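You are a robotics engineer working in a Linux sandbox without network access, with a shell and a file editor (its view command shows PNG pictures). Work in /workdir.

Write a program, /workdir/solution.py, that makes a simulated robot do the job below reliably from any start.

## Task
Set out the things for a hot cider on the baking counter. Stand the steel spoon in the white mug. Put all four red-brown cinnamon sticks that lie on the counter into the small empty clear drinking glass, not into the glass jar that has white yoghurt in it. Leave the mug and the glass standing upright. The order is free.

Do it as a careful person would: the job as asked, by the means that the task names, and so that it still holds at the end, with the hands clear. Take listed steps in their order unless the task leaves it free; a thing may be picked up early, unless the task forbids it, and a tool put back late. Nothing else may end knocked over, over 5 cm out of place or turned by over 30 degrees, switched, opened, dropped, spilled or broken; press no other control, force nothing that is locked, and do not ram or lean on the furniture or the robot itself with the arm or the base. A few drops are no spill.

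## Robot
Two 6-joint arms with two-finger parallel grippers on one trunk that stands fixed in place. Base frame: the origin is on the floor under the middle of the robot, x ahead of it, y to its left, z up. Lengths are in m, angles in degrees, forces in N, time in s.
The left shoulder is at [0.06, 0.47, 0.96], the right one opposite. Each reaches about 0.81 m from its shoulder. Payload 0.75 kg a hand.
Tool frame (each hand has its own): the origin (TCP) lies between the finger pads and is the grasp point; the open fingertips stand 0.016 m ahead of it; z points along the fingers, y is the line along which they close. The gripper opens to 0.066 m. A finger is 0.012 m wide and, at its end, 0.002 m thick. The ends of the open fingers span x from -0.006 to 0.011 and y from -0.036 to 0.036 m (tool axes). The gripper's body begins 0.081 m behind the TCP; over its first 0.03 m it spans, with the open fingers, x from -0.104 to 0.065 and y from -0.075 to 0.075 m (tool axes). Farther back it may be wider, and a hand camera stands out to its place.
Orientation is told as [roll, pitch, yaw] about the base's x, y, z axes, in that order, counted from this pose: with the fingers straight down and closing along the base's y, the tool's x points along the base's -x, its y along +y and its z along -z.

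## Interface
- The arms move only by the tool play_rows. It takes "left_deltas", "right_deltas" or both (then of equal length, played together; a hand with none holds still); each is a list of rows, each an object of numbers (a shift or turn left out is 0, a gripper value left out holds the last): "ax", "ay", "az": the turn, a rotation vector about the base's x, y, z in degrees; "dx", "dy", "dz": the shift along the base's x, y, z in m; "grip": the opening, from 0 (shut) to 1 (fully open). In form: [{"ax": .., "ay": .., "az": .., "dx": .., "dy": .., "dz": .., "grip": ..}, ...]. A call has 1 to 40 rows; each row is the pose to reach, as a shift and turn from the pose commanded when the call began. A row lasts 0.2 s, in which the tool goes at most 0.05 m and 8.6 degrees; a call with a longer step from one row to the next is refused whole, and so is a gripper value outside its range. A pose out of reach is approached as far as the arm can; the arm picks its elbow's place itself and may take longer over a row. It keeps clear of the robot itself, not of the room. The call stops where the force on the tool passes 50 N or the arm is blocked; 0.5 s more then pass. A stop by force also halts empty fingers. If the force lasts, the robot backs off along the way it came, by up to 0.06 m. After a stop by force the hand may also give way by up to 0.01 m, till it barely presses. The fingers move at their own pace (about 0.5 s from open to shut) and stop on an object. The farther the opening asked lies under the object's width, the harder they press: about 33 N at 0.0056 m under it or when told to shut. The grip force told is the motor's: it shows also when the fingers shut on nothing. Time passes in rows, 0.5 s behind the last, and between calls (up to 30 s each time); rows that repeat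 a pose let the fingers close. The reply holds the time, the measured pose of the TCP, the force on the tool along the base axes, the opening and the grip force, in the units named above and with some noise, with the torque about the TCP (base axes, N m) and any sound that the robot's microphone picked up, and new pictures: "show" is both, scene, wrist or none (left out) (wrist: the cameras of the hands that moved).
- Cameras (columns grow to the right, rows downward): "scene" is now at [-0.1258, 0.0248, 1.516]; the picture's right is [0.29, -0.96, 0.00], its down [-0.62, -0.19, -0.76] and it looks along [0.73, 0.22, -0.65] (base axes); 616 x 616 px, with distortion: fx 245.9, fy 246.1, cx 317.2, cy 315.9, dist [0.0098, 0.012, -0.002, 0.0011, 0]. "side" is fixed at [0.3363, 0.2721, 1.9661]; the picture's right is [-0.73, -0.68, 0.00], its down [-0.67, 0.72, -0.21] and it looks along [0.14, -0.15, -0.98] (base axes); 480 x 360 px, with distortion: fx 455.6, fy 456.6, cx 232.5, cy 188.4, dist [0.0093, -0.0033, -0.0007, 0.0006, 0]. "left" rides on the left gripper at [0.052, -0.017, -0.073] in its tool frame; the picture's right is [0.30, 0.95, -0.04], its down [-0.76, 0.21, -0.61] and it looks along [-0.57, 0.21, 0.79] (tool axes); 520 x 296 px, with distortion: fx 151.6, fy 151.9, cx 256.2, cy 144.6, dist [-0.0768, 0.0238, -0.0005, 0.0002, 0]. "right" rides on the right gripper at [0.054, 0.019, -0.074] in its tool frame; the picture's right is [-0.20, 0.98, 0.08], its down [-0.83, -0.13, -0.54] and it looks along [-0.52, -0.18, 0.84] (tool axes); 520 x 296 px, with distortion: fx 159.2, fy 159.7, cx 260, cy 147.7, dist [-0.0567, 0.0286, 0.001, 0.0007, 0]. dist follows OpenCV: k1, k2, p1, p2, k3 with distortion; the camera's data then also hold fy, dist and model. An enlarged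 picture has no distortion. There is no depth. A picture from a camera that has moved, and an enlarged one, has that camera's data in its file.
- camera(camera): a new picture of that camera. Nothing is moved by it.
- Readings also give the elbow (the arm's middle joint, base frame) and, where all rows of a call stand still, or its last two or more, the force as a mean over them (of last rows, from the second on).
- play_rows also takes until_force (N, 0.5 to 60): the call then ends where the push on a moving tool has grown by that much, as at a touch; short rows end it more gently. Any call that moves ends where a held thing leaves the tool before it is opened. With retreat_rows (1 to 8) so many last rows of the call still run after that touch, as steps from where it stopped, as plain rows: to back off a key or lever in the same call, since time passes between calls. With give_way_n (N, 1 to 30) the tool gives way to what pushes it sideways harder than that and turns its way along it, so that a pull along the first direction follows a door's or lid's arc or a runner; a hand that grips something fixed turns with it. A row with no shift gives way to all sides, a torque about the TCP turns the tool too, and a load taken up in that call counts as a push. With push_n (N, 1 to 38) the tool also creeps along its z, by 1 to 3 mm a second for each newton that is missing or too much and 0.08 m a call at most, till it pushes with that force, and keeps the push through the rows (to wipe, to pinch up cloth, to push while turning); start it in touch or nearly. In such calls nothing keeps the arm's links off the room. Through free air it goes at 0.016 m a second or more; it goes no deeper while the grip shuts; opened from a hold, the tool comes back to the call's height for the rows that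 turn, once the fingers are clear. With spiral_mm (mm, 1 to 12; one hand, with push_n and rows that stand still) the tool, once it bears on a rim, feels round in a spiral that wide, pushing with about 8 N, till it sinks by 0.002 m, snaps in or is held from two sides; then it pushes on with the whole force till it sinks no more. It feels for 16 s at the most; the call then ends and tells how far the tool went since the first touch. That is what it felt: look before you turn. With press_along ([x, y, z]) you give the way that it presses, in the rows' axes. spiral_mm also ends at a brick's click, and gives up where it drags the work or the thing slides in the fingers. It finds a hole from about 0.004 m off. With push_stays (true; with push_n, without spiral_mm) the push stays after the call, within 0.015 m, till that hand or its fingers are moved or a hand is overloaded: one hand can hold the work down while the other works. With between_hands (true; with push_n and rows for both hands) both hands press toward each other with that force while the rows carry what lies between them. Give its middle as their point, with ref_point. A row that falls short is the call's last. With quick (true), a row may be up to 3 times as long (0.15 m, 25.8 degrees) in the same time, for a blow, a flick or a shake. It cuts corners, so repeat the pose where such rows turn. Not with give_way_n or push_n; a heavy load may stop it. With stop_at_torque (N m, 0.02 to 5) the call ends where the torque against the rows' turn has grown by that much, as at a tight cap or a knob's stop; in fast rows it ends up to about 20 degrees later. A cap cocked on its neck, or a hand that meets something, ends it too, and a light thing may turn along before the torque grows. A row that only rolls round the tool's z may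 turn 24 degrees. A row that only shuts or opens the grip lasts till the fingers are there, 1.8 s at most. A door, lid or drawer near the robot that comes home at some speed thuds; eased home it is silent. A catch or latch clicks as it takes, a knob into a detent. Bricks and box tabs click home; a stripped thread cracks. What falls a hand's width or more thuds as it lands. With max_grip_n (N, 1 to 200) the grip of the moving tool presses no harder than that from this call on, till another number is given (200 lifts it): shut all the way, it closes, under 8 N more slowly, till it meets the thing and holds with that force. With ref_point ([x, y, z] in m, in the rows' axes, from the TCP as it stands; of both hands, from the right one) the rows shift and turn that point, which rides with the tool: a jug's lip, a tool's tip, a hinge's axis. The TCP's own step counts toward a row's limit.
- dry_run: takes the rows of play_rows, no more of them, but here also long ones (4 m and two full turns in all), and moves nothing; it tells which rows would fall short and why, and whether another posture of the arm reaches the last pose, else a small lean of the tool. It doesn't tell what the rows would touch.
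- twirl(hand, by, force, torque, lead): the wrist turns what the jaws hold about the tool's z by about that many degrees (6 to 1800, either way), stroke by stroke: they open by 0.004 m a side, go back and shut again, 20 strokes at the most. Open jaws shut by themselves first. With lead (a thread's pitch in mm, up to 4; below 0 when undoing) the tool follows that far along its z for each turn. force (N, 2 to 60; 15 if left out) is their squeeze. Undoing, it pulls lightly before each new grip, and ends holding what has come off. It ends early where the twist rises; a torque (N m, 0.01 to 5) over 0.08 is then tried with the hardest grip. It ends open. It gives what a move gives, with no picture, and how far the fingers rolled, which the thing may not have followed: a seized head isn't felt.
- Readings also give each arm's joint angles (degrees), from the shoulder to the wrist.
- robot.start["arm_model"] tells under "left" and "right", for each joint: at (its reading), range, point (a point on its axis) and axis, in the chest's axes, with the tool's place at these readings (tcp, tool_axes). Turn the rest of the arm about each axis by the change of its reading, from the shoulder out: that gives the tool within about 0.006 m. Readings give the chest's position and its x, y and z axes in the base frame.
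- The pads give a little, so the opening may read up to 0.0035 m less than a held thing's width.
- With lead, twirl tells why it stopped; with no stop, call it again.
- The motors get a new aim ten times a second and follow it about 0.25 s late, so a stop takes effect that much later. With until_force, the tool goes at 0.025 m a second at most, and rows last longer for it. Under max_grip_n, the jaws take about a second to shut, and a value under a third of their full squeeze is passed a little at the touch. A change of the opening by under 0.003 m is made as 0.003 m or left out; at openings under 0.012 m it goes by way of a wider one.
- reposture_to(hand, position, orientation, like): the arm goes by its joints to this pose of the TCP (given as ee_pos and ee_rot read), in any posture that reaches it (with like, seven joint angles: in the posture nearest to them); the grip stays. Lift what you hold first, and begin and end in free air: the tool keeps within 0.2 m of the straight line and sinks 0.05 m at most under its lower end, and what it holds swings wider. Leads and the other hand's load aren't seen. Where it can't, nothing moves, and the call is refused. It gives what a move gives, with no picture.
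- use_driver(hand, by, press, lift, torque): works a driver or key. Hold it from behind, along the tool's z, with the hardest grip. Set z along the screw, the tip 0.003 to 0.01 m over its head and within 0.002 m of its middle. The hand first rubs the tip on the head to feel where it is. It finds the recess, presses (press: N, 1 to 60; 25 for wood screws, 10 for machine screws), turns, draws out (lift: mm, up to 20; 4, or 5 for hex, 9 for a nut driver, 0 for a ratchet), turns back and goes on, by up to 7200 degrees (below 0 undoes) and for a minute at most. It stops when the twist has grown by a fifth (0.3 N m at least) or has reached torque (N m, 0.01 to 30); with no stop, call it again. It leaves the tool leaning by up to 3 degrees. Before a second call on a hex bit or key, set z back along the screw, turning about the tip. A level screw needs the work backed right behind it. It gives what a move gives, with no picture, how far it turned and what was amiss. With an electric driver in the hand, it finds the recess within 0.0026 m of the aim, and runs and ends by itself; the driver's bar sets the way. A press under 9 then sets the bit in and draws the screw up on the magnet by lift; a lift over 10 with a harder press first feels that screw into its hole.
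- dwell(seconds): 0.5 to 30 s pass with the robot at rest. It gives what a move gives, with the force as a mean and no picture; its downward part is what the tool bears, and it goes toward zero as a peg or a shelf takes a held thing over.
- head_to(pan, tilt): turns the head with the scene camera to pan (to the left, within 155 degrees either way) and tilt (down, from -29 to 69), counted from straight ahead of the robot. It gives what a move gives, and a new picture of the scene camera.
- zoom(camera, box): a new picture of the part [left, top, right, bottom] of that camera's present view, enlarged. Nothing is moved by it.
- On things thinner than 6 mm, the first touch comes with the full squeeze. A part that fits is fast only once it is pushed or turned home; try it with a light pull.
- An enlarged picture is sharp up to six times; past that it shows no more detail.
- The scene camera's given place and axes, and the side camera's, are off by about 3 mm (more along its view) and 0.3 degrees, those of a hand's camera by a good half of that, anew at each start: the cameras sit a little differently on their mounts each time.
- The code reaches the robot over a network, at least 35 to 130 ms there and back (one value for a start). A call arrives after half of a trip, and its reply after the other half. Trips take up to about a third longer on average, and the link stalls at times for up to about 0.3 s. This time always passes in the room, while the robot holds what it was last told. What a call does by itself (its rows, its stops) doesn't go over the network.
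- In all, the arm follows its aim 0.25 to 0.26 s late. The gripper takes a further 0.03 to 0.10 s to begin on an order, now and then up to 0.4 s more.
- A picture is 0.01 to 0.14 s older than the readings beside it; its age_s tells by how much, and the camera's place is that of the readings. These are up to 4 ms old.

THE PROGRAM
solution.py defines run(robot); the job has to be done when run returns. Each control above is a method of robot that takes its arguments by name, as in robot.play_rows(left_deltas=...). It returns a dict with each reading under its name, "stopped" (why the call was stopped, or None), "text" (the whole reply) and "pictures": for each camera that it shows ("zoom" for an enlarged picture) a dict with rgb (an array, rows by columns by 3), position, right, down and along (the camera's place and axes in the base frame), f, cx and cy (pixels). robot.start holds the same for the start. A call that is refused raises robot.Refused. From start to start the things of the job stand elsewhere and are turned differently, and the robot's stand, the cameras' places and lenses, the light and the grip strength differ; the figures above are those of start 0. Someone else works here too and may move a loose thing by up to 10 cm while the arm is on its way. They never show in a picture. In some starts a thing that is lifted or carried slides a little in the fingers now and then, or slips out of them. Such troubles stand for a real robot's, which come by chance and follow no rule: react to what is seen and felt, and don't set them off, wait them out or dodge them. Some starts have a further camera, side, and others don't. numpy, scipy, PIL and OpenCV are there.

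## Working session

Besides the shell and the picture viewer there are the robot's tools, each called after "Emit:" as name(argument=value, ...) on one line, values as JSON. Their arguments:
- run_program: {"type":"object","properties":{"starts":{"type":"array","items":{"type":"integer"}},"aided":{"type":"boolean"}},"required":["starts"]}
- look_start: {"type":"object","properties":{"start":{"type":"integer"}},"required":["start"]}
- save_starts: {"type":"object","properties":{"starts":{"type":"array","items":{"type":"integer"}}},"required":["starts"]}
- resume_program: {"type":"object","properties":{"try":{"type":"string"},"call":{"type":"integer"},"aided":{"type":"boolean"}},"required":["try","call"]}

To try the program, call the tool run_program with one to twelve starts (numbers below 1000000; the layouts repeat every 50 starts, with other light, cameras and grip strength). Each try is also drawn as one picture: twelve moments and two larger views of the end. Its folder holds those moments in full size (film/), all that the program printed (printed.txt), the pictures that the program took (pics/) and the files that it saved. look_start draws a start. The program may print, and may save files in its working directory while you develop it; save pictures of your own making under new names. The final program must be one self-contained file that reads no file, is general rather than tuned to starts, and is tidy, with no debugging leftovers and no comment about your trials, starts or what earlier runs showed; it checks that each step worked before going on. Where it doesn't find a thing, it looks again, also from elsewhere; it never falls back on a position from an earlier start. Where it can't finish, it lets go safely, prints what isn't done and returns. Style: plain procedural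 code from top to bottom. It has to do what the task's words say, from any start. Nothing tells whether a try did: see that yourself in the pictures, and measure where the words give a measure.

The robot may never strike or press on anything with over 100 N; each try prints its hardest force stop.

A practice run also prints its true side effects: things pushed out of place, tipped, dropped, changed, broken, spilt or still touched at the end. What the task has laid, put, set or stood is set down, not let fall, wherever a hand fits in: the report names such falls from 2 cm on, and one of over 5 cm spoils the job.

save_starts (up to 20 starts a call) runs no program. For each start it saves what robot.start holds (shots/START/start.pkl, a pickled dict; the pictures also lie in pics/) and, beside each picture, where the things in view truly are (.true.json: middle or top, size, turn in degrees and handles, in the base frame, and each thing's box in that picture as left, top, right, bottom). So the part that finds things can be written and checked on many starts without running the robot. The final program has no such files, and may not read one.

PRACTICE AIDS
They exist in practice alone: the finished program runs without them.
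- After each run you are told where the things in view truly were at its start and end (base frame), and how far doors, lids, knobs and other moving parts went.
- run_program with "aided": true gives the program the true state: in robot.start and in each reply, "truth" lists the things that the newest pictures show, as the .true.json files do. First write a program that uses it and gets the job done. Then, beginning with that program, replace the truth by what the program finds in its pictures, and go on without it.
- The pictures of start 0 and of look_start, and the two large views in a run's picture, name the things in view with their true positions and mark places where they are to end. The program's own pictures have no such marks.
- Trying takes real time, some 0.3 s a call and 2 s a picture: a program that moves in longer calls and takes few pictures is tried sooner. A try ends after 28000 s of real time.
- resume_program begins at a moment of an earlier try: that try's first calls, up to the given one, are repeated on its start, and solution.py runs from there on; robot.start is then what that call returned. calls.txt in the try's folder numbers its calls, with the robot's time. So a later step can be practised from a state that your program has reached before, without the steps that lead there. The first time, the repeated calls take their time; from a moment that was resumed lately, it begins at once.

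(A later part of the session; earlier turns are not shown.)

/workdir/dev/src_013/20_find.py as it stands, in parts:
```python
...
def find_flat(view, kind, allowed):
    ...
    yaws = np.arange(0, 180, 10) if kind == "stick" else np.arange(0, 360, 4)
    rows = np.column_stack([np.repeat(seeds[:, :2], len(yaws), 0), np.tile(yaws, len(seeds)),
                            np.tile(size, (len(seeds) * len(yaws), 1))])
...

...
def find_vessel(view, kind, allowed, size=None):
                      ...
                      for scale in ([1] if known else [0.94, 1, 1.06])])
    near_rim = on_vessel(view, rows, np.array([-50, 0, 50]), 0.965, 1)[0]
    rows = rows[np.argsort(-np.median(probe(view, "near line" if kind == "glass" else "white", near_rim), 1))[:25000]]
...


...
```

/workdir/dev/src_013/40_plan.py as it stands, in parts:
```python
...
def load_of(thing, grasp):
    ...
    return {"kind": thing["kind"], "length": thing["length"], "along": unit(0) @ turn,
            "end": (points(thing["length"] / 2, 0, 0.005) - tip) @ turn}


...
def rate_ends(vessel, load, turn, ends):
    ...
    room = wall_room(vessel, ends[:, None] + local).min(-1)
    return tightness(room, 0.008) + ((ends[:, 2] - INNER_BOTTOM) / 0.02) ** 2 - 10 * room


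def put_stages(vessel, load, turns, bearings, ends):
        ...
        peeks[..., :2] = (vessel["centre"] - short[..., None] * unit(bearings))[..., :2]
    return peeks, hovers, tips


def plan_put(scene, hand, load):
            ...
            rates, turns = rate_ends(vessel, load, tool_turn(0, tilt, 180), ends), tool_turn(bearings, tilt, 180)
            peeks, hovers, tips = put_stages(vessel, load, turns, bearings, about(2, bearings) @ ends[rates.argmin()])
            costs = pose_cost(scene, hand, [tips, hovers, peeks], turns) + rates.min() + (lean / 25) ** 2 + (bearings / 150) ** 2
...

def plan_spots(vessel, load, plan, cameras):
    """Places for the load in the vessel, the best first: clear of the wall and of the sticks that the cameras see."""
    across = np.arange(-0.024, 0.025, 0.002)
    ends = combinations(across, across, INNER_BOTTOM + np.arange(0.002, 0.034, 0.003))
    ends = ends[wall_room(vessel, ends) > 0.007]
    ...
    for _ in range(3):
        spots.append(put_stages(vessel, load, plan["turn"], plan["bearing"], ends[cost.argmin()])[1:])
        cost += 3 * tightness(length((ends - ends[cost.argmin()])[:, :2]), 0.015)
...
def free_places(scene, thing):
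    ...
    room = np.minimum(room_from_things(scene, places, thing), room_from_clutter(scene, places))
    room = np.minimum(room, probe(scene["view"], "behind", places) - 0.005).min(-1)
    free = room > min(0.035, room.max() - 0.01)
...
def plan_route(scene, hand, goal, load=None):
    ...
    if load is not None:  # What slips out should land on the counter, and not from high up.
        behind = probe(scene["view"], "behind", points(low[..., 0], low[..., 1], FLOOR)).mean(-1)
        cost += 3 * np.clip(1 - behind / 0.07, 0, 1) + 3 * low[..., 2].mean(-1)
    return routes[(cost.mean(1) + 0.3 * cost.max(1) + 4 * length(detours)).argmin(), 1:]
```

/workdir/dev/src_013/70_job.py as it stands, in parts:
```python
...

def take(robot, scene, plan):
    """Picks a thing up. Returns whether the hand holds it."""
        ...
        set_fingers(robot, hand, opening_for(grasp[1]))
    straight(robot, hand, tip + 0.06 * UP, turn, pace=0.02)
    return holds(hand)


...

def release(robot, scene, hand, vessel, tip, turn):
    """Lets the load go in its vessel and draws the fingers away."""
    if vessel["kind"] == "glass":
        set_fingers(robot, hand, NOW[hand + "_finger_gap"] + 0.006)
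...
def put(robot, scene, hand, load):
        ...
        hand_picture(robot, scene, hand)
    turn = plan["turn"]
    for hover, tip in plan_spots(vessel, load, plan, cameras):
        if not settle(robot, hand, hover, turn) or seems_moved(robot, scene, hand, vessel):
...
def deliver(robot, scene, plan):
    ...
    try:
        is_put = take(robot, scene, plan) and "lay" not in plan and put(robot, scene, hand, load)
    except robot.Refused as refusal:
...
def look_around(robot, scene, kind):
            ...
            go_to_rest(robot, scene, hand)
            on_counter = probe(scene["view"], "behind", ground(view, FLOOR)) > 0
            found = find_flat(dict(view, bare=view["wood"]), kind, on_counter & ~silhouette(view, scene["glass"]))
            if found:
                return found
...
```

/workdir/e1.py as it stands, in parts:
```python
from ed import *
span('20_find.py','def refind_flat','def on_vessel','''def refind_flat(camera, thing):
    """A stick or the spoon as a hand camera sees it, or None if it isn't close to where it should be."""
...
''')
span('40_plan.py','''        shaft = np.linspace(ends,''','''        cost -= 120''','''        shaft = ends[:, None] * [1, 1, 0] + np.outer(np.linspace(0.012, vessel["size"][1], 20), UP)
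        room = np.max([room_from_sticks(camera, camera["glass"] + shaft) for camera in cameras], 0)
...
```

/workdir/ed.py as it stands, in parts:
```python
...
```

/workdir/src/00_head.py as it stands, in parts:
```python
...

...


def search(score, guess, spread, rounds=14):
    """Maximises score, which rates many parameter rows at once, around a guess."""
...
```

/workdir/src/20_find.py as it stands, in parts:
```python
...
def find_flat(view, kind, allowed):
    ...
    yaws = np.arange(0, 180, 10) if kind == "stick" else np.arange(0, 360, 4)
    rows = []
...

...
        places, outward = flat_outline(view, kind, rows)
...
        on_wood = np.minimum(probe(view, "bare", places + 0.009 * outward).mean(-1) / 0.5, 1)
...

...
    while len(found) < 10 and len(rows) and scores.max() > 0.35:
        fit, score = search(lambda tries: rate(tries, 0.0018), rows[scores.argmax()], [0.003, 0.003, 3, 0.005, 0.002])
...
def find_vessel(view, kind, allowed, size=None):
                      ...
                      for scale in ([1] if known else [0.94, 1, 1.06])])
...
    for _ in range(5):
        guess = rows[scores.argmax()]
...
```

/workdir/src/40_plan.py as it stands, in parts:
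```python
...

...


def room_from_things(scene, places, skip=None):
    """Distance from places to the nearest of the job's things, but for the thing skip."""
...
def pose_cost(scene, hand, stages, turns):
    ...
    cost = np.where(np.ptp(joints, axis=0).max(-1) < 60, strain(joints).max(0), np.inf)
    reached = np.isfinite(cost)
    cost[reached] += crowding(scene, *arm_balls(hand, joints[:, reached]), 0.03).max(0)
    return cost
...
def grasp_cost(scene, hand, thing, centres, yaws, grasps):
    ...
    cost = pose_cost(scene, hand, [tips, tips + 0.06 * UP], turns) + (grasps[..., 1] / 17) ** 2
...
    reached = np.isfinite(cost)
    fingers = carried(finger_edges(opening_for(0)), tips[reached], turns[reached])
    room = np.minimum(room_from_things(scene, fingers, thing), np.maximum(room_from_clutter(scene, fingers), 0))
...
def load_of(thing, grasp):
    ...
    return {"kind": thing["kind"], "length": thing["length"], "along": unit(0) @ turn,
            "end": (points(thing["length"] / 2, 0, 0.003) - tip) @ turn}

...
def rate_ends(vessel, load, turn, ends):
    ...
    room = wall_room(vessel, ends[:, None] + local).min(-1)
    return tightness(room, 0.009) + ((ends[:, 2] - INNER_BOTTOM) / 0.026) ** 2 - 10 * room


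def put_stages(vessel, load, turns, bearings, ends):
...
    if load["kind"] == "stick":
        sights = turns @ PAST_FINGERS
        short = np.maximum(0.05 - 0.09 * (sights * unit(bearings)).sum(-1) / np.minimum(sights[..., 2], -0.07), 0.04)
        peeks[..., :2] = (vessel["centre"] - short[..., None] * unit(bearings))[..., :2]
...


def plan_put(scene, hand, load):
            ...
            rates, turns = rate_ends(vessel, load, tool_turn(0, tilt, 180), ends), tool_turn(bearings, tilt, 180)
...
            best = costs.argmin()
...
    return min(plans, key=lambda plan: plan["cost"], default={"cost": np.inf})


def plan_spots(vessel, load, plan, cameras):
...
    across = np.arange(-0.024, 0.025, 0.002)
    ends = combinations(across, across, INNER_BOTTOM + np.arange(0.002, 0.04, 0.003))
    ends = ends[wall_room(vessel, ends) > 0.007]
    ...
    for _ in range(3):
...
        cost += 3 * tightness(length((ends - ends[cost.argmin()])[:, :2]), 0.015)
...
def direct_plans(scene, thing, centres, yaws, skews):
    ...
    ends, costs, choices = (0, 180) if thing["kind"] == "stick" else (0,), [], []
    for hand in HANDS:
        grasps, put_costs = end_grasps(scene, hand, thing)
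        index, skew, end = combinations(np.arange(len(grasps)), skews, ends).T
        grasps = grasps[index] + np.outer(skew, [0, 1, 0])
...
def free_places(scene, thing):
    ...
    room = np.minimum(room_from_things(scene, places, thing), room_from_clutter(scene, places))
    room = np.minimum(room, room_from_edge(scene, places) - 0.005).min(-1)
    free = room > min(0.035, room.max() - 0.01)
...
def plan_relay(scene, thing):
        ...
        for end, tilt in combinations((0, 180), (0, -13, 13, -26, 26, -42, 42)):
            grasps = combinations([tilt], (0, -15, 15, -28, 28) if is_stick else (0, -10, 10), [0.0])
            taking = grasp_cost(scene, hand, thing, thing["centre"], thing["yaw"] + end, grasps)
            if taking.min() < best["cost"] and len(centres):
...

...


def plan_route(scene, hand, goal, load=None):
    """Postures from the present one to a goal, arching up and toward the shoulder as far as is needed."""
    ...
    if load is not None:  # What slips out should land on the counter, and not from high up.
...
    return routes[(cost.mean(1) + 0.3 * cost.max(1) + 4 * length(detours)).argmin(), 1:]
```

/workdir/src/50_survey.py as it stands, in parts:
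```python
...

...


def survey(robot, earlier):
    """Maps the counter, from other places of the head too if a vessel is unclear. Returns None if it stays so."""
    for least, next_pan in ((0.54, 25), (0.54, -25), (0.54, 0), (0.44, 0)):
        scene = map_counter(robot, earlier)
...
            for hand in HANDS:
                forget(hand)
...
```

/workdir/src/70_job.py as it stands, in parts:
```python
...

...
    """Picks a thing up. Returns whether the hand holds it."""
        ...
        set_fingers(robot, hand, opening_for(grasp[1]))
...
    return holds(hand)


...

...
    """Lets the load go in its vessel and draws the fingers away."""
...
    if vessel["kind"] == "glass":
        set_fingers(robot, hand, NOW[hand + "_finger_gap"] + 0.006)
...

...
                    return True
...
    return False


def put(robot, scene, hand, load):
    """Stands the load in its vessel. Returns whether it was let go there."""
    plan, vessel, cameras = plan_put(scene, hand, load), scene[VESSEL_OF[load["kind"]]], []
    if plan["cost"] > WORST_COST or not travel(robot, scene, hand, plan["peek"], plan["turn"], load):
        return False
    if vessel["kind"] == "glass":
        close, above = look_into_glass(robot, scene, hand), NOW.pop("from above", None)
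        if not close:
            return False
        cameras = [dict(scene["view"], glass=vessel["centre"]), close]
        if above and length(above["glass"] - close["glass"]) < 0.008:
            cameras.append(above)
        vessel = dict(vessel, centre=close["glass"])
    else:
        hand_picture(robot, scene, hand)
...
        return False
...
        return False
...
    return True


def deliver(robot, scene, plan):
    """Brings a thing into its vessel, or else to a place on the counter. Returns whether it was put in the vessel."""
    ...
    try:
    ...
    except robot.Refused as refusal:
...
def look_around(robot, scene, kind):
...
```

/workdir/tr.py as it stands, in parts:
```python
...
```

```bash
cd /workdir && cp -r src dev/src_013 && cat > e50.py <<'EOF'
from ed import *
# memory
rep('00_head.py','''def search(score,''','''def in_parts(rate, rows):
    """Rates a great many rows a few thousand at a time, to spare memory."""
    return np.concatenate([rate(part) for part in np.array_split(rows, 1 + len(rows) // 4000)])


def search(score,''')
span('20_find.py','    rows = np.column_stack([np.repeat(seeds','    while len(found) < 10','''    rows = []
    for yaw in yaws:
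        middle_lines = seeds[:, None] + np.outer([-0.33, -0.17, 0.17, 0.33], size[0] * unit(yaw))
        centres = seeds[probe(view, layer, middle_lines).min(-1) > 0.1, :2]
        rows.append(np.column_stack([centres, np.tile([yaw, *size], (len(centres), 1))]))
    rows = np.vstack(rows)

    def rate(rows, reach=0.004):
        places, outward = flat_outline(view, kind, rows)
        backed = probe(view, "behind", places) > -0.025  # A part may jut out over the counter's edge.
        clear = edge(view, layer, places, outward * backed[..., None], reach, 0.25) / np.maximum(backed.mean(-1), 0.6)
        on_wood = np.minimum(probe(view, "bare", places + 0.009 * outward).mean(-1) / 0.5, 1)
        return clear * on_wood - 2 * np.maximum(abs(rows[:, 3:] / size - 1) - [0.14, 0.4], 0).sum(-1)

    scores, found = in_parts(rate, rows), []
''')
span('20_find.py','    near_rim = on_vessel(view, rows','    for _ in range(5):','''    layer, near_side = "near line" if kind == "glass" else "white", np.array([-50, 0, 50])
    hints = in_parts(lambda part: np.median(probe(view, layer, on_vessel(view, part, near_side, 0.965, 1)[0]), 1), rows)
    rows = rows[np.argsort(-hints)[:25000]]
    scores, fits = in_parts(lambda part: vessel_score(view, kind, part, 0.004), rows), []
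''')
rep('70_job.py','''            on_counter = probe(scene["view"], "behind", ground(view, FLOOR)) > 0
            found = find_flat(dict(view, bare=view["wood"]), kind, on_counter & ~silhouette(view, scene["glass"]))
''','''            view.update(bare=view["wood"], behind=probe(scene["view"], "behind", ground(view, FLOOR)))
            found = find_flat(view, kind, (view["behind"] > 0) & ~silhouette(view, scene["glass"]))
''')
# a vessel at its earlier place needs less of a score
span('50_survey.py','def survey(robot, earlier):','            for hand in HANDS:\n                forget(hand)\n','''def certainty(vessel, earlier):
    """A vessel's score, raised if it stands where it stood before."""
    has_stayed = bool(earlier) and length(vessel["centre"] - earlier[vessel["kind"]]["centre"]) < 0.01
    return vessel["score"] + 0.14 * has_stayed


def survey(robot, earlier):
    """Maps the counter, from other places of the head too if a vessel is unclear. Returns None if it stays so."""
    for least, next_pan in ((0.54, 25), (0.54, -25), (0.54, 0), (0.44, 0)):
        scene = map_counter(robot, earlier)
        if min(certainty(scene["glass"], earlier), certainty(scene["mug"], earlier)) > least:
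''')
# grasps at the edge, lift inward
rep('40_plan.py','''def room_from_things(''','''def room_from_edge(scene, places):
    """How far places are behind the counter's front edge."""
    return probe(scene["view"], "behind", points(places[..., 0], places[..., 1], FLOOR))


def room_from_things(''')
rep('40_plan.py','''    reached = np.isfinite(cost)
    fingers =''','''    cost += tightness(room_from_edge(scene, tips) + 0.01, 0.02)
    reached = np.isfinite(cost)
    fingers =''')
rep('40_plan.py','probe(scene["view"], "behind", places) - 0.005','room_from_edge(scene, places) - 0.005')
rep('40_plan.py','''        behind = probe(scene["view"], "behind", points(low[..., 0], low[..., 1], FLOOR)).mean(-1)
        cost += 3 * np.clip(1 - behind / 0.07, 0, 1) + 3 * low[..., 2].mean(-1)
''','''        cost += 3 * np.clip(1 - room_from_edge(scene, low).mean(-1) / 0.07, 0, 1) + 3 * low[..., 2].mean(-1)
''')
rep('40_plan.py','''def plan_route(''','''def plan_lift(scene, hand, load, tip, turn):
    """Where to lift a load to: away from the counter's edge if there is room, since it might slip."""
    tips = tip + points(np.arange(0, 0.07, 0.02), 0, 0.06)
    held = carried(load_points(load), tips, turn)
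    cost = pose_cost(scene, hand, [tips], turn) + crowding(scene, held, 0, 0.04) + 2 * length(tips - tip)
    return tips[(cost + 25 * np.maximum(0.05 - room_from_edge(scene, held).min(-1), 0)).argmin()]


def plan_route(''')
rep('70_job.py','''def take(robot, scene, plan):''','''def take(robot, scene, plan, load):''')
rep('70_job.py','''    straight(robot, hand, tip + 0.06 * UP, turn, pace=0.02)
    return holds(hand)
''','''    straight(robot, hand, tip + 0.02 * UP, turn, pace=0.02)
    straight(robot, hand, plan_lift(scene, hand, load, tip, turn), turn, pace=0.02)
    return holds(hand)
''')
rep('70_job.py','take(robot, scene, plan) and','take(robot, scene, plan, load) and')
# entry through the middle of the mouth
rep('40_plan.py','(points(thing["length"] / 2, 0, 0.005) - tip)','(points(thing["length"] / 2, 0, 0.003) - tip)')
rep('40_plan.py','tightness(room, 0.008) + ((ends[:, 2] - INNER_BOTTOM) / 0.02) ** 2','tightness(room, 0.009) + ((ends[:, 2] - INNER_BOTTOM) / 0.026) ** 2')
span('40_plan.py','def put_stages(','    if load["kind"] == "stick":\n        sights','''def put_stages(vessel, load, turns, bearings, ends):
    """The fingertips' places on the way in: to look into the vessel, with the load's end in its mouth, and to let go."""
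    bottoms = vessel["centre"] - turns @ load["end"]
    mouths = bottoms + UP * vessel["size"][1]
    peeks = mouths + 0.026 * UP
''')
rep('40_plan.py','    return peeks, hovers, tips\n','    return peeks, mouths, bottoms + ends\n')
span('40_plan.py','            peeks, hovers, tips = put_stages','    return min(plans, key=lambda plan: plan["cost"], default={"cost": np.inf})\n\n\ndef plan_spots','''            stages = put_stages(vessel, load, turns, bearings, about(2, bearings) @ ends[rates.argmin()])
            costs = pose_cost(scene, hand, stages, turns) + rates.min() + (lean / 25) ** 2 + (bearings / 150) ** 2
            best = costs.argmin()
            plans.append({"cost": costs[best], "turn": turns[best], "bearing": bearings[best],
                          "peek": stages[0][best], "mouth": stages[1][best]})
''')
rep('40_plan.py','"""Places for the load in the vessel, the best first: clear of the wall and of the sticks that the cameras see."""','"""Where the fingertips may let go, the best first: clear of the wall and of the sticks that the cameras see."""')
rep('40_plan.py','np.arange(0.002, 0.034, 0.003)','np.arange(0.002, 0.04, 0.003)')
rep('40_plan.py','spots.append(put_stages(vessel, load, plan["turn"], plan["bearing"], ends[cost.argmin()])[1:])','spots.append(vessel["centre"] + ends[cost.argmin()] - plan["turn"] @ load["end"])')
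span('70_job.py','    turn = plan["turn"]\n','def deliver(','''    mouth, turn, spots = plan["mouth"] + vessel["centre"] - scene[vessel["kind"]]["centre"], plan["turn"], None
    return False


''')
span('70_job.py','def put(robot','def deliver(','''def lower(robot, hand, mouth, turn, spots):
    """Lowers the load through the middle of a vessel's mouth to the first spot that lets it down far enough."""
    if straight(robot, hand, mouth - 0.006 * UP, turn, pace=0.01):
        for tip in spots:
            start = points(*tip[:2], mouth[2] - 0.011)
            if settle(robot, hand, start, turn, pace=0.01) and straight(robot, hand, tip, turn, pace=0.01, pressing=True):
                if length(pose_now(hand)[0] - tip) < 0.012:
                    return True
            straight(robot, hand, start, turn, pace=0.02)
    straight(robot, hand, mouth, turn, pace=0.02)
    straight(robot, hand, mouth + 0.03 * UP, turn, pace=0.02)
    return False


def put(robot, scene, hand, load):
    """Stands the load in its vessel. Returns whether it was let go there."""
    plan, vessel, cameras = plan_put(scene, hand, load), scene[VESSEL_OF[load["kind"]]], []
    if plan["cost"] > WORST_COST or not travel(robot, scene, hand, plan["peek"], plan["turn"], load):
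        return False
    if vessel["kind"] == "glass":
        close, above = look_into_glass(robot, scene, hand), NOW.pop("from above", None)
        if not close:
            return False
        cameras = [dict(scene["view"], glass=vessel["centre"]), close]
        if above and length(above["glass"] - close["glass"]) < 0.008:
            cameras.append(above)
        vessel = dict(vessel, centre=close["glass"])
    else:
        hand_picture(robot, scene, hand)
    turn, spots = plan["turn"], plan_spots(vessel, load, plan, cameras)
    mouth = vessel["centre"] + UP * vessel["size"][1] - turn @ load["end"]
    if not settle(robot, hand, mouth + 0.018 * UP, turn) or seems_moved(robot, scene, hand, vessel):
        return False
    if not holds(hand) or not lower(robot, hand, mouth, turn, spots):
        return False
    release(robot, scene, hand, vessel, turn)
    return True


''')
rep('40_plan.py','''            plans.append({"cost": costs[best], "turn": turns[best], "bearing": bearings[best],
                          "peek": stages[0][best], "mouth": stages[1][best]})
''','''            plans.append({"cost": costs[best], "turn": turns[best], "bearing": bearings[best], "peek": stages[0][best]})
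''')
rep('70_job.py','''def release(robot, scene, hand, vessel, tip, turn):
    """Lets the load go in its vessel and draws the fingers away."""
''','''def release(robot, scene, hand, vessel, turn):
    """Lets the load go in its vessel and draws the fingers away."""
    tip = pose_now(hand)[0]
''')
EOF
python3 e50.py && ./mk.sh && cat lib.py | head -30 && python3 t41.py
```

```text
1361 solution.py
import glob,sys,time
for f in sorted(glob.glob('/workdir/src/[0-8]*.py')): exec(compile(open(f).read(),f,'exec'))
import lg
from mont import mont
np.set_printoptions(suppress=True,linewidth=200,precision=3)
def pic(d): return pinhole(list(d['pictures'].values())[0])
def bgr(c): return np.ascontiguousarray(np.uint8(np.clip(c['rgb'],0,255))[:,:,::-1])
def draw(im,c,P,col=(0,255,0),closed=False): cv2.polylines(im,[np.int32(np.clip(project(c,np.array(P)),-3000,3000)*16)],closed,col,1,cv2.LINE_AA,4)
D1=open('/workdir/D1').read().split()
MISSING.update(stick=4,spoon=1)
dict_keys(['position', 'right', 'down', 'along', 'f', 'cx', 'cy', 'age_s', 'rgb'])
stick 6407 2 0.49804043769836426 302
spoon 11567 1 1.9211292266845703 302
[(array([0.555, 0.116, 0.9  ]), array([0.031, 0.094]), np.float64(0.5842867493629456)), (array([ 0.574, -0.201,  0.9  ]), array([0.04 , 0.108]), np.float64(0.6899833083152771))] 302
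stick 6120 2 0.4769289493560791 377
spoon 10103 1 2.121033191680908 377
[(array([0.554, 0.112, 0.9  ]), array([0.031, 0.094]), np.float64(0.46158695220947266)), (array([ 0.573, -0.204,  0.9  ]), array([0.04 , 0.108]), np.float64(0.6823693513870239))] 377
```

```bash
cd /workdir && cat rp.py t30.py; cat lg.py; python3 sm.py 13.59 | tail -22
```

```text
from lib import *
class Fake:
    def __init__(s,L,i): s.L=L; s.i=i
    def __getattr__(s,n):
        def f(**k): s.i+=1; return s.L[s.i-1]
        return f
def scene_at(r,k=0):
    """replays the k-th survey of a run"""
    L=lg.load(r); NOW.update(L[1]); NOW['scene camera']=pic(L[1]); NOW['eye']=NOW['scene camera']['position']
    S=[(i,t) for i,d in enumerate(L) for t in d.get('trace',[]) if t[0]=='survey']; e,t=S[k]; i=e
    while L[i-1]['tag'].startswith('survey'): i-=1
    import lib; keep=lib.locate_hand; lib.locate_hand=lambda *a:True
    sc=survey(Fake(L,i),t[1][1]); lib.locate_hand=keep
    for h in HANDS: ERRORS[h]=L[e]['errors'][h] if isinstance(L[e]['errors'],dict) else 0*SIGMAS
    for x in sc['stick']+sc['spoon']: x['misses']=0
    return sc,L
from lib import *
from tr import truth
import pickle
from multiprocessing import Pool
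T=pickle.load(open('dev/tiles.pkl','rb'))
def one(s):
    eye,tiles=T[s]; NOW['eye']=eye
    view = top_view(tiles, points(0.55, 0, FLOOR), (800, 1400))
    x, y, _ = np.moveaxis(ground(view, FLOOR), -1, 0)
    add_layers(view, (x > 0.4) & (x < 0.7))
    view["behind"] = find_front(view)
    view["bare"] = np.float32(bare_counter(view, view["behind"]))
    allowed=(view["behind"] > -0.005) & (x < 0.82) & (abs(y) < 0.62)
    tr=np.array([t['centre'] for t in truth(s%50) if t['name']=='cinnamon stick'])
    tr=eye+(tr-eye)*((eye[2]-FLOOR-0.005)/(eye[2]-tr[:,2:]))
    o=[]
    for c in find_flat(view,'stick',allowed,9):
        true=length((tr-c['centre'])[:,:2]).min()<0.02
        ring=probe(view, "bare", c["centre"] + 0.06 * unit(np.arange(0, 360, 10))).mean()
        sp=spine(c)[0]+0.006*UP
        p=np.int32(project(view,c['centre'])); im=bgr(view); draw(im,view,flat_outline(view,'stick',np.array([[*c['centre'][:2],c['yaw'],c['length']+0.012,c['width']+0.012]]))[0][0,[0,16,17,1]],closed=True)
        im=cv2.copyMakeBorder(im,80,80,80,80,0)[p[1]:p[1]+160,p[0]:p[0]+160]
        o.append((s,true,c['score'],ring,c['length'],c['width'],np.median(probe(view,'red',sp)),np.median(probe(view,'light',sp)),np.median(probe(view,'light',sp)-probe(view,'white',sp)),np.std(probe(view,'red',sp)),im))
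    return o
R=sum(Pool(8).map(one,sorted(T)),[])
A=np.array([r[:-1] for r in R],float)
print('s true score ring len wid red light yellow sd')
t=A[A[:,1]>0]; print(len(t)); print(t.min(0)); print(np.median(t,0)); print(t.max(0))
F=[r for r in R if not r[1] and r[2]>0.38 or r[1] and r[2]<0.7]
ims=[]
for r in F:
    print(np.array(r[:-1],float)); im=r[-1].copy(); cv2.putText(im,'%d %d %.2f'%r[:3],(2,14),0,0.45,(0,255,255),1); ims.append(im)
mont(ims,7,'v/a.png',1.2)
import pickle,cv2,numpy as np,glob
from scipy.spatial.transform import Rotation as Rot
DOWN=np.diag([-1.,1,-1])
def load(run):
    a=str(run).split('.'); run=glob.glob('runs/%03d_start%s'%(int(a[0]),a[1] if len(a)>1 else '*'))[0]
    L=pickle.load(open(run+'/log.pkl','rb'))
    st={}
    for d in L:
        st.update({k:v for k,v in d.items() if k.startswith(('left','right'))}); d.update(st)
        for p in d.get('pictures',{}).values():
            if p['rgb'].ndim<3: p['rgb']=cv2.imdecode(p['rgb'],1)
    return L
def pose(S,h): return np.array(S[h+'_ee_pos']), Rot.from_euler('xyz',S[h+'_ee_rot'],degrees=True).as_matrix()@DOWN
def proj(c,P):
    d=np.asarray(P,float)-c['position']; z=d@c['along']; x=d@c['right']/z; y=d@c['down']/z
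    if 'dist' in c:
        k1,k2,p1,p2,k3=c['dist']; r=x*x+y*y; s=1+k1*r+k2*r*r+k3*r**3
        x,y=x*s+2*p1*x*y+p2*(r+2*x*x),y*s+p1*(r+2*y*y)+2*p2*x*y
    return np.stack([c['f']*x+c['cx'],c.get('fy',c['f'])*y+c['cy']],-1)
def bgr(c): return np.ascontiguousarray(c['rgb'][:,:,::-1])
def line(im,c,P,col=(0,255,0),closed=False):
    cv2.polylines(im,[np.int32(np.clip(proj(c,P),-3000,3000)*16)],closed,col,1,cv2.LINE_AA,4)
13.59 220 
 10 S4/1 l c3 st t45 s0 f0.78 f0.77 g9.6/13 take+ p3 v0.74 v0.83 put+
 45 S3/1 ch l c3 st t45 s0 f0.87 f0.87 g9.4/17 take+ p3 v0.70 v0.81 put+
 81 S2/1 ch l c4 st t38 s0 f0.88 f0.87 g9.9/8 take+ p3 v0.81 v0.79 put+
 115 S1/1 ch l c5 st t45 s12 f0.88 f0.84 g9.9/8 take+ p3 v0.68 v0.81 put+
 149 S0/1 ch - cinf r c1 sp t15 s-10 f0.70 f0.68 g9.9/33 take+ p1 STOP158(stopped in row) put-
 167 S0/1 r c0 sp t25 s0 f0.71 f0.72 g9.6/34 take- STOP176(stopped in row)
 186 S0/0
 193 S0/0 LOOK0 - cinf
```

```bash
cd /workdir && cat > t42.py <<'EOF'
from rp import *
import lib
lib.LEAST_SCORES['spoon']=0.3
for k in (4,5,6,7):
    sc,L=scene_at('13.59',k)
    print(k,[(t['centre'][:2],round(t['yaw']),round(t['length'],3),round(t['score'],2), room_from_edge(sc,spine(t)[0])[[0,4,8]]) for t in sc['spoon']])
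    if sc['spoon']:
        p=plan_next(sc,sc['spoon'][:1]); print({k:v for k,v in p.items() if k!='thing'})
        th=p['thing']; tip,turn=grasp_poses(th,th['centre'],th['yaw']+p['end'],p['grasp']); print(plan_lift(sc,p['hand'],load_of(th,p['grasp']),tip,turn)-tip)
v=sc['view']; im=bgr(v)
for t in sc['spoon']:
    for q in np.int32(project(v,flat_outline(v,'spoon',np.array([[*t['centre'][:2],t['yaw'],t['length'],t['width']]]))[0][0])): cv2.circle(im,tuple(map(int,q)),1,(0,255,0))
im[abs(v['behind'])<0.0005]=(0,0,255)
cv2.imwrite('v/a.png',im[300:,500:1300])
EOF
python3 t42.py
```

```text
4 [(array([ 0.376, -0.238]), 94, np.float64(0.182), np.float64(0.94), array([0.038, 0.032, 0.026])), (array([ 0.761, -0.051]), -2, np.float64(0.18), np.float64(0.53), array([0.336, 0.417, 0.498])), (array([0.413, 0.42 ]), 285, np.float64(0.189), np.float64(0.49), array([0.047, 0.069, 0.092])), (array([ 0.373, -0.112]), 269, np.float64(0.185), np.float64(0.48), array([0.03 , 0.029, 0.027]))]
{'cost': np.float64(1.2696639731775143), 'hand': 'right', 'end': np.int64(0), 'grasp': array([ 15.   , -10.   ,   0.023])}
[0.02 0.   0.06]
5 [(array([ 0.356, -0.253]), 30, np.float64(0.18), np.float64(0.96), array([-0.058,  0.012,  0.081])), (array([0.413, 0.42 ]), 285, np.float64(0.19), np.float64(0.49), array([0.047, 0.069, 0.092])), (array([ 0.469, -0.335]), 243, np.float64(0.186), np.float64(0.46), array([0.163, 0.125, 0.087]))]
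{'cost': np.float64(3.1663166434827916), 'hand': 'right', 'end': np.int64(0), 'grasp': array([0., 0., 0.]), 'lay': (array([ 0.39, -0.24,  0.9 ]), array([[-0., -1.,  0.],
       [-1.,  0.,  0.],
       [-0.,  0., -1.]]))}
[0.06 0.   0.06]
6 [(array([ 0.332, -0.268]), 42, np.float64(0.177), np.float64(0.91), array([-0.071, -0.012,  0.048])), (array([ 0.47 , -0.333]), 241, np.float64(0.183), np.float64(0.52), array([0.165, 0.126, 0.086])), (array([0.413, 0.421]), 285, np.float64(0.191), np.float64(0.48), array([0.046, 0.069, 0.092]))]
{'cost': np.float64(13.737867190053628), 'hand': 'right', 'end': np.int64(0), 'grasp': array([0., 0., 0.]), 'lay': (array([ 0.39, -0.28,  0.9 ]), array([[ 0.,  1., -0.],
       [ 1., -0., -0.],
       [-0.,  0., -1.]]))}
[0.06 0.   0.06]
7 [(array([ 0.332, -0.268]), 42, np.float64(0.177), np.float64(0.91), array([-0.071, -0.012,  0.048])), (array([0.413, 0.421]), 285, np.float64(0.191), np.float64(0.48), array([0.046, 0.069, 0.092])), (array([ 0.466, -0.337]), 241, np.float64(0.194), np.float64(0.46), array([0.164, 0.122, 0.08 ]))]
{'cost': np.float64(13.756871672517013), 'hand': 'right', 'end': np.int64(0), 'grasp': array([0., 0., 0.]), 'lay': (array([ 0.39, -0.24,  0.9 ]), array([[-0., -1.,  0.],
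       [-1.,  0.,  0.],
       [-0.,  0., -1.]]))}
[0.06 0.   0.06]
```

View /workdir/v/a.png

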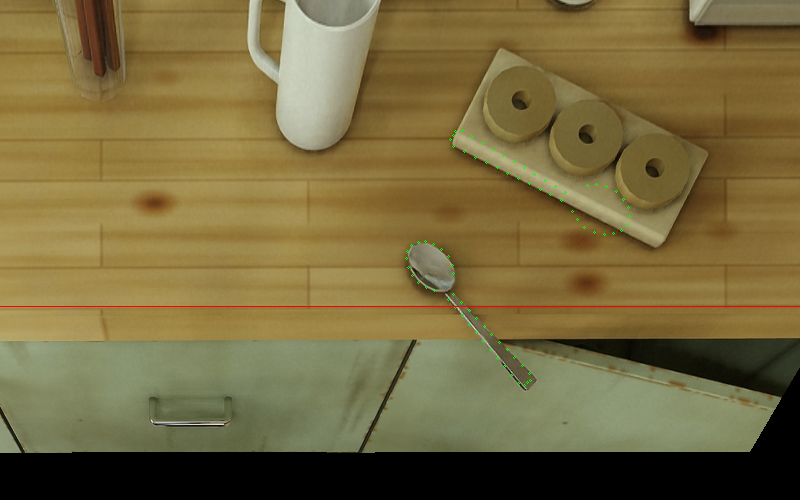

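```bash
cd /workdir && cat > e51.py <<'EOF'
from ed import *
rep('40_plan.py','''            grasps = combinations([tilt], (0, -15, 15, -28, 28) if is_stick else (0, -10, 10), [0.0])
''','''            balance = 0.0 if is_stick else 0.015 if end else -0.015
            grasps = combinations([tilt], (0, -15, 15, -28, 28) if is_stick else (0, -10, 10), [balance])
''')
EOF
python3 e51.py && ./mk.sh && cat > t43.py <<'EOF'
from lib import *
import lib
from tr import truth
import pickle
from multiprocessing import Pool
T=pickle.load(open('dev/tiles.pkl','rb'))
LEAST_SCORES.update(stick=0.25,spoon=0.25)
def one(s):
    eye,tiles=T[s]; NOW['eye']=eye
    view = top_view(tiles, points(0.55, 0, FLOOR), (800, 1400))
    x, y, _ = np.moveaxis(ground(view, FLOOR), -1, 0)
    add_layers(view, (x > 0.4) & (x < 0.7))
    view["behind"] = find_front(view)
    view["bare"] = np.float32(bare_counter(view, view["behind"]))
    allowed=(view["behind"] > -0.02) & (x < 0.82) & (abs(y) < 0.62)
    return s,[np.array([c['score'] for c in find_flat(view,k,allowed)]).round(2) for k in('stick','spoon')]
for r in Pool(2).map(one,sorted(T)): print(r[0],*r[1])
EOF
python3 t43.py
```

```text
1362 solution.py
0 [0.87 0.86 0.82 0.82] [0.86 0.49 0.44]
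1 [0.82 0.82 0.77 0.75 0.45 0.44 0.44] [0.95 0.55 0.47 0.42]
2 [0.85 0.83 0.81 0.8 ] [0.89 0.47 0.47 0.44]
3 [0.85 0.84 0.83 0.76 0.4 ] [0.85 0.43 0.41]
4 [0.81 0.8  0.77 0.76 0.42] [0.87 0.44 0.44 0.43]
5 [0.82 0.8  0.8  0.76 0.4 ] [0.85 0.41 0.41]
6 [0.85 0.82 0.82 0.81] [0.92 0.53 0.42]
7 [0.87 0.84 0.81 0.8 ] [0.89 0.44 0.42]
8 [0.87 0.86 0.86 0.82 0.41] [0.84 0.46 0.41 0.4 ]
9 [0.85 0.84 0.82 0.78] [0.88 0.48 0.43 0.42 0.41 0.41]
10 [0.88 0.87 0.86 0.82] [0.87 0.61 0.53 0.46 0.44 0.42]
11 [0.85 0.84 0.8  0.66 0.5  0.48 0.41] [0.94 0.57 0.41]
12 [0.8  0.79 0.79 0.77 0.44] [0.86 0.44]
13 [0.85 0.82 0.82 0.8 ] [0.83 0.42]
14 [0.84 0.83 0.83 0.8 ] [0.78 0.41 0.41]
15 [0.86 0.84 0.83 0.75 0.45 0.42] [0.76 0.41]
16 [0.81 0.8  0.79 0.76 0.4 ] [0.84 0.46 0.45 0.43]
17 [0.73 0.71 0.69 0.65 0.4 ] [0.86 0.46 0.45 0.42]
18 [0.91 0.89 0.85 0.79] [0.92 0.53 0.46 0.46 0.45]
19 [0.85 0.82 0.82 0.78 0.41] [0.85 0.49 0.45 0.44 0.43 0.42]
58 [0.88 0.87 0.87 0.85 0.85] [0.85 0.43 0.41 0.41]
```

Emit:
run_program(starts=[59,61,64,58,14], aided=true)

```text
start 59: the program ran to its end; ended at 323 s after 198 calls; force stops 0; side effects: none; picture: runs/016_start59/film.png
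truly, at the start (base frame, m): spoon middle [0.38, -0.241, 0.897], turned 94.0 degrees; mug middle [0.548, -0.097, 0.944], turned 67.0 degrees; cinnamon stick middle [0.362, -0.045, 0.898], turned -62.0 degrees; glass middle [0.581, 0.102, 0.941], turned 84.0 degrees; cinnamon stick middle [0.457, 0.08, 0.898], turned -162.0 degrees; cinnamon stick middle [0.393, 0.238, 0.898], turned -34.0 degrees; cinnamon stick middle [0.457, -0.039, 0.898], turned 109.0 degrees; yoghurt maker dial middle [0.661, -0.107, 1.065], turned to 0.0 degrees (shut 0.0, open 90.0); apple ring middle [0.535, -0.313, 0.909], turned 63.0 degrees; apple ring middle [0.502, -0.378, 0.909], turned 63.0 degrees; apple board middle [0.502, -0.378, 0.899], turned -117.0 degrees; pastry brush middle [0.416, 0.434, 0.898], turned -73.0 degrees
truly, at the end (base frame, m): spoon middle [0.55, -0.096, 0.978], turned -120.0 degrees; mug middle [0.548, -0.097, 0.944], turned 67.0 degrees; cinnamon stick middle [0.588, 0.108, 0.936], turned -67.0 degrees; glass middle [0.581, 0.102, 0.941], turned 84.0 degrees; cinnamon stick middle [0.574, 0.114, 0.938], turned 165.0 degrees; cinnamon stick middle [0.58, 0.087, 0.937], turned -102.0 degrees; cinnamon stick middle [0.57, 0.103, 0.937], turned 165.0 degrees; pastry brush middle [0.416, 0.434, 0.898], turned -73.0 degrees; apple ring middle [0.469, -0.443, 0.909], turned 63.0 degrees; fruit dryer dial middle [0.618, -0.547, 1.095], turned to 0.0 degrees (shut 0.0, open 90.0); flour bowl middle [0.498, 0.494, 0.918], turned 79.0 degrees; apple ring middle [0.502, -0.378, 0.909], turned 63.0 degrees; apple board middle [0.502, -0.378, 0.899], turned -117.0 degrees; apple ring middle [0.535, -0.313, 0.909], turned 63.0 degrees
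truly, parts that move: yoghurt maker dial turns from 0 (shut) to 90 (open) degrees: 0 at the start, 0 to 0 on the way, 0 at the end; fruit dryer dial turns from 0 (shut) to 90 (open) degrees: 0 at the start, 0 to 0 on the way, 0 at the end; blender dial turns from 0 (shut) to 70 (open) degrees: 0 at the start, 0 to 0 on the way, 0 at the end; top pan drawer slides from 0 (shut) to 418 (open) mm: 0 at the start, 0 to 0 on the way, 0 at the end; yoghurt maker door turns from 0 (shut) to 110 (open) degrees: 0 at the start, 0 to 0 on the way, 0 at the end; blender whisk turns from 0 (shut) to 360 (open) degrees: -0 at the start, -0 to -0 on the way, -0 at the end

start 61: the program ran to its end; ended at 381 s after 240 calls; force stops 0; side effects: none; picture: runs/016_start61/film.png
truly, at the start (base frame, m): spoon middle [0.367, -0.167, 0.912], turned 95.0 degrees; mug middle [0.551, -0.197, 0.961], turned 166.0 degrees; cinnamon stick middle [0.371, 0.006, 0.913], turned 136.0 degrees; glass middle [0.549, 0.11, 0.954], turned 33.0 degrees; cinnamon stick middle [0.41, 0.091, 0.913], turned -128.0 degrees; cinnamon stick middle [0.403, 0.178, 0.913], turned 30.0 degrees; cinnamon stick middle [0.462, -0.194, 0.913], turned 106.0 degrees; pastry brush middle [0.358, 0.352, 0.913], turned -80.0 degrees; flour bowl middle [0.475, 0.419, 0.933], turned 38.0 degrees; apple ring middle [0.474, -0.481, 0.923], turned 94.0 degrees; apple ring middle [0.469, -0.404, 0.923], turned 94.0 degrees; apple board middle [0.469, -0.404, 0.914], turned -86.0 degrees; apple ring middle [0.464, -0.326, 0.923], turned 94.0 degrees; rice bowl middle [0.546, 0.587, 0.938], turned 92.0 degrees; fruit dryer dial middle [0.639, -0.607, 1.111], turned to 0.0 degrees (shut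 0.0, open 90.0); sea salt box middle [0.604, -0.356, 0.983], turned 30.0 degrees
truly, at the end (base frame, m): spoon middle [0.583, -0.193, 0.99], turned -152.0 degrees; mug middle [0.552, -0.197, 0.961], turned 166.0 degrees; cinnamon stick middle [0.541, 0.099, 0.951], turned 170.0 degrees; glass middle [0.549, 0.11, 0.954], turned 33.0 degrees; cinnamon stick middle [0.536, 0.12, 0.951], turned 178.0 degrees; cinnamon stick middle [0.557, 0.119, 0.951], turned -2.0 degrees; cinnamon stick middle [0.56, 0.104, 0.951], turned -100.0 degrees; pastry brush middle [0.358, 0.352, 0.913], turned -80.0 degrees; flour bowl middle [0.475, 0.419, 0.933], turned 38.0 degrees; apple ring middle [0.474, -0.481, 0.923], turned 94.0 degrees; apple ring middle [0.469, -0.404, 0.923], turned 94.0 degrees; apple board middle [0.469, -0.404, 0.914], turned -86.0 degrees; apple ring middle [0.464, -0.326, 0.923], turned 94.0 degrees; fruit dryer dial middle [0.639, -0.607, 1.111], turned to 0.0 degrees (shut 0.0, open 90.0); rice bowl middle [0.546, 0.587, 0.938], turned 92.0 degrees; sea salt box middle [0.604, -0.356, 0.983], turned 30.0 degrees
truly, parts that move: fruit dryer dial turns from 0 (shut) to 90 (open) degrees: 0 at the start, 0 to 0 on the way, 0 at the end; blender dial turns from 0 (shut) to 70 (open) degrees: 0 at the start, 0 to 0 on the way, 0 at the end; blender whisk turns from 0 (shut) to 360 (open) degrees: -0 at the start, -0 to -0 on the way, -0 at the end; top pan drawer slides from 0 (shut) to 418 (open) mm: 36.1 at the start, 36.1 to 36.1 on the way, 36.1 at the end; yoghurt maker dial turns from 0 (shut) to 90 (open) degrees: 0 at the start, 0 to 0 on the way, 0 at the end; yoghurt maker door turns from 0 (shut) to 110 (open) degrees: 0 at the start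, 0 to 0 on the way, 0 at the end

start 64: the program ran to its end; ended at 292 s after 184 calls; force stops 0; side effects: none; picture: runs/016_start64/film.png
truly, at the start (base frame, m): spoon middle [0.438, -0.172, 0.9], turned -106.0 degrees; mug middle [0.634, -0.108, 0.948], turned -165.0 degrees; cinnamon stick middle [0.474, -0.001, 0.901], turned 173.0 degrees; glass middle [0.684, 0.145, 0.944], turned 56.0 degrees; cinnamon stick middle [0.468, 0.056, 0.901], turned -9.0 degrees; cinnamon stick middle [0.57, 0.19, 0.901], turned 63.0 degrees; cinnamon stick middle [0.531, -0.024, 0.901], turned -91.0 degrees; apple ring middle [0.564, -0.271, 0.912], turned 91.0 degrees
truly, at the end (base frame, m): spoon middle [0.673, -0.1, 0.982], turned -166.0 degrees; mug middle [0.634, -0.108, 0.948], turned -165.0 degrees; cinnamon stick middle [0.705, 0.15, 0.939], turned 46.0 degrees; glass middle [0.688, 0.15, 0.944], turned 57.0 degrees; cinnamon stick middle [0.678, 0.148, 0.939], turned -19.0 degrees; cinnamon stick middle [0.697, 0.161, 0.939], turned -75.0 degrees; cinnamon stick middle [0.7, 0.138, 0.939], turned -106.0 degrees; fruit dryer dial middle [0.646, -0.563, 1.099], turned to 0.0 degrees (shut 0.0, open 90.0); apple ring middle [0.567, -0.433, 0.912], turned 91.0 degrees; pastry brush middle [0.543, 0.364, 0.901], turned -76.0 degrees
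truly, parts that move: fruit dryer dial turns from 0 (shut) to 90 (open) degrees: 0 at the start, 0 to 0 on the way, 0 at the end; blender dial turns from 0 (shut) to 70 (open) degrees: 0 at the start, 0 to 0 on the way, 0 at the end; yoghurt maker dial turns from 0 (shut) to 90 (open) degrees: 0 at the start, 0 to 0 on the way, 0 at the end; top pan drawer slides from 0 (shut) to 418 (open) mm: -0 at the start, -0 to -0 on the way, -0 at the end; yoghurt maker door turns from 0 (shut) to 110 (open) degrees: 0 at the start, 0 to 0 on the way, 0 at the end; blender whisk turns from 0 (shut) to 360 (open) degrees: -0 at the start, -0 to -0 on the way, -0 at the end

start 58: the program ran to its end; ended at 384 s after 256 calls; force stops 0; side effects: none; picture: runs/016_start58/film.png
truly, at the start (base frame, m): spoon middle [0.385, -0.148, 0.91], turned 92.0 degrees; mug middle [0.597, 0.005, 0.957], turned -60.0 degrees; cinnamon stick middle [0.408, 0.105, 0.912], turned -80.0 degrees; glass middle [0.485, 0.199, 0.951], turned 154.0 degrees; cinnamon stick middle [0.39, 0.303, 0.912], turned 99.0 degrees; cinnamon stick middle [0.363, 0.154, 0.912], turned 109.0 degrees; cinnamon stick middle [0.463, 0.005, 0.912], turned 128.0 degrees; apple ring middle [0.528, -0.366, 0.922], turned 96.0 degrees; fruit dryer dial middle [0.656, -0.468, 1.109], turned to 0.0 degrees (shut 0.0, open 90.0); apple ring middle [0.52, -0.289, 0.922], turned 96.0 degrees; apple board middle [0.52, -0.289, 0.912], turned -84.0 degrees; soap pump middle [0.602, 0.33, 1.053], slid to -0.0 (shut 0.0, open 0.013); pastry brush middle [0.348, 0.482, 0.912], turned -78.0 degrees; oil dish middle [0.506, 0.401, 0.925], turned 69.0 degrees; apple ring middle [0.513, -0.212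, 0.922], turned 96.0 degrees; fruit dryer door middle [0.669, -0.563, 0.995], turned to 0.0 degrees (shut 0.0, open 110.0)
truly, at the end (base frame, m): spoon middle [0.599, 0.033, 0.984], turned -132.0 degrees; mug middle [0.597, 0.005, 0.957], turned -60.0 degrees; cinnamon stick middle [0.471, 0.211, 0.952], turned -67.0 degrees; glass middle [0.487, 0.203, 0.951], turned 155.0 degrees; cinnamon stick middle [0.469, 0.198, 0.952], turned -3.0 degrees; cinnamon stick middle [0.487, 0.201, 0.948], turned -90.0 degrees; cinnamon stick middle [0.499, 0.206, 0.951], turned 94.0 degrees; pastry brush middle [0.348, 0.482, 0.912], turned -78.0 degrees; flour bowl middle [0.43, 0.588, 0.932], turned 62.0 degrees; oil dish middle [0.506, 0.401, 0.925], turned 69.0 degrees; soap pump middle [0.602, 0.33, 1.053], slid to -0.0 (shut 0.0, open 0.013); fruit dryer dial middle [0.656, -0.468, 1.109], turned to 0.0 degrees (shut 0.0, open 90.0); apple ring middle [0.528, -0.366, 0.922], turned 96.0 degrees; apple ring middle [0.52, -0.289, 0.922], turned 96.0 degrees
truly, parts that move: fruit dryer dial turns from 0 (shut) to 90 (open) degrees: 0 at the start, 0 to 0 on the way, 0 at the end; soap pump slides from 0 (shut) to 13 (open) mm: -0 at the start, -0 to -0 on the way, -0 at the end; fruit dryer door turns from 0 (shut) to 110 (open) degrees: 0 at the start, 0 to 0 on the way, 0 at the end; blender dial turns from 0 (shut) to 70 (open) degrees: 0 at the start, 0 to 0 on the way, 0 at the end; top pan drawer slides from 0 (shut) to 418 (open) mm: 63.9 at the start, 63.9 to 63.9 on the way, 63.9 at the end; blender whisk turns from 0 (shut) to 360 (open) degrees: -0 at the start, -0 to -0 on the way, -0 at the end; yoghurt maker dial turns from 0 (shut) to 90 (open) degrees: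 0 at the start, 0 to 0 on the way, 0 at the end; yoghurt maker door turns from 0 (shut) to 110 (open) degrees: 0 at the start, 0 to 0 on the way, 0 at the end

start 14: the program ran to its end; ended at 379 s after 236 calls; force stops 0; side effects: none; picture: runs/016_start14/film.png
truly, at the start (base frame, m): spoon middle [0.438, -0.172, 0.9], turned -106.0 degrees; mug middle [0.634, -0.108, 0.948], turned -165.0 degrees; cinnamon stick middle [0.474, -0.001, 0.901], turned 173.0 degrees; glass middle [0.684, 0.145, 0.944], turned 56.0 degrees; cinnamon stick middle [0.468, 0.056, 0.901], turned -9.0 degrees; cinnamon stick middle [0.57, 0.19, 0.901], turned 63.0 degrees; cinnamon stick middle [0.531, -0.024, 0.901], turned -91.0 degrees; fruit dryer dial middle [0.646, -0.563, 1.099], turned to 0.0 degrees (shut 0.0, open 90.0); apple ring middle [0.567, -0.433, 0.912], turned 91.0 degrees; apple ring middle [0.565, -0.352, 0.912], turned 91.0 degrees; apple board middle [0.565, -0.352, 0.902], turned -89.0 degrees; apple ring middle [0.564, -0.271, 0.912], turned 91.0 degrees; fruit dryer door middle [0.643, -0.659, 0.984], turned to 0.0 degrees (shut 0.0, open 110.0)
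truly, at the end (base frame, m): spoon middle [0.672, -0.099, 0.982], turned -169.0 degrees; mug middle [0.634, -0.108, 0.948], turned -165.0 degrees; cinnamon stick middle [0.684, 0.14, 0.939], turned 72.0 degrees; glass middle [0.684, 0.15, 0.944], turned 56.0 degrees; cinnamon stick middle [0.698, 0.149, 0.939], turned -108.0 degrees; cinnamon stick middle [0.686, 0.152, 0.939], turned -108.0 degrees; cinnamon stick middle [0.691, 0.166, 0.939], turned -137.0 degrees; fruit dryer dial middle [0.646, -0.563, 1.099], turned to 0.0 degrees (shut 0.0, open 90.0); apple ring middle [0.567, -0.433, 0.912], turned 91.0 degrees
truly, parts that move: fruit dryer dial turns from 0 (shut) to 90 (open) degrees: 0 at the start, 0 to 0 on the way, 0 at the end; fruit dryer door turns from 0 (shut) to 110 (open) degrees: 0 at the start, 0 to 0 on the way, 0 at the end; blender dial turns from 0 (shut) to 70 (open) degrees: 0 at the start, 0 to 0 on the way, 0 at the end; top pan drawer slides from 0 (shut) to 418 (open) mm: 0 at the start, 0 to 0 on the way, 0 at the end; yoghurt maker dial turns from 0 (shut) to 90 (open) degrees: 0 at the start, 0 to 0 on the way, 0 at the end; yoghurt maker door turns from 0 (shut) to 110 (open) degrees: 0 at the start, 0 to 0 on the way, 0 at the end; blender whisk turns from 0 (shut) to 360 (open) degrees: -0 at the start, -0 to -0 on the way, -0 at the end; grain mill crank turns from 0 (shut) to 360 (open) degrees: 0 at the start, 0 to 0 on the way, 0 at the end
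```

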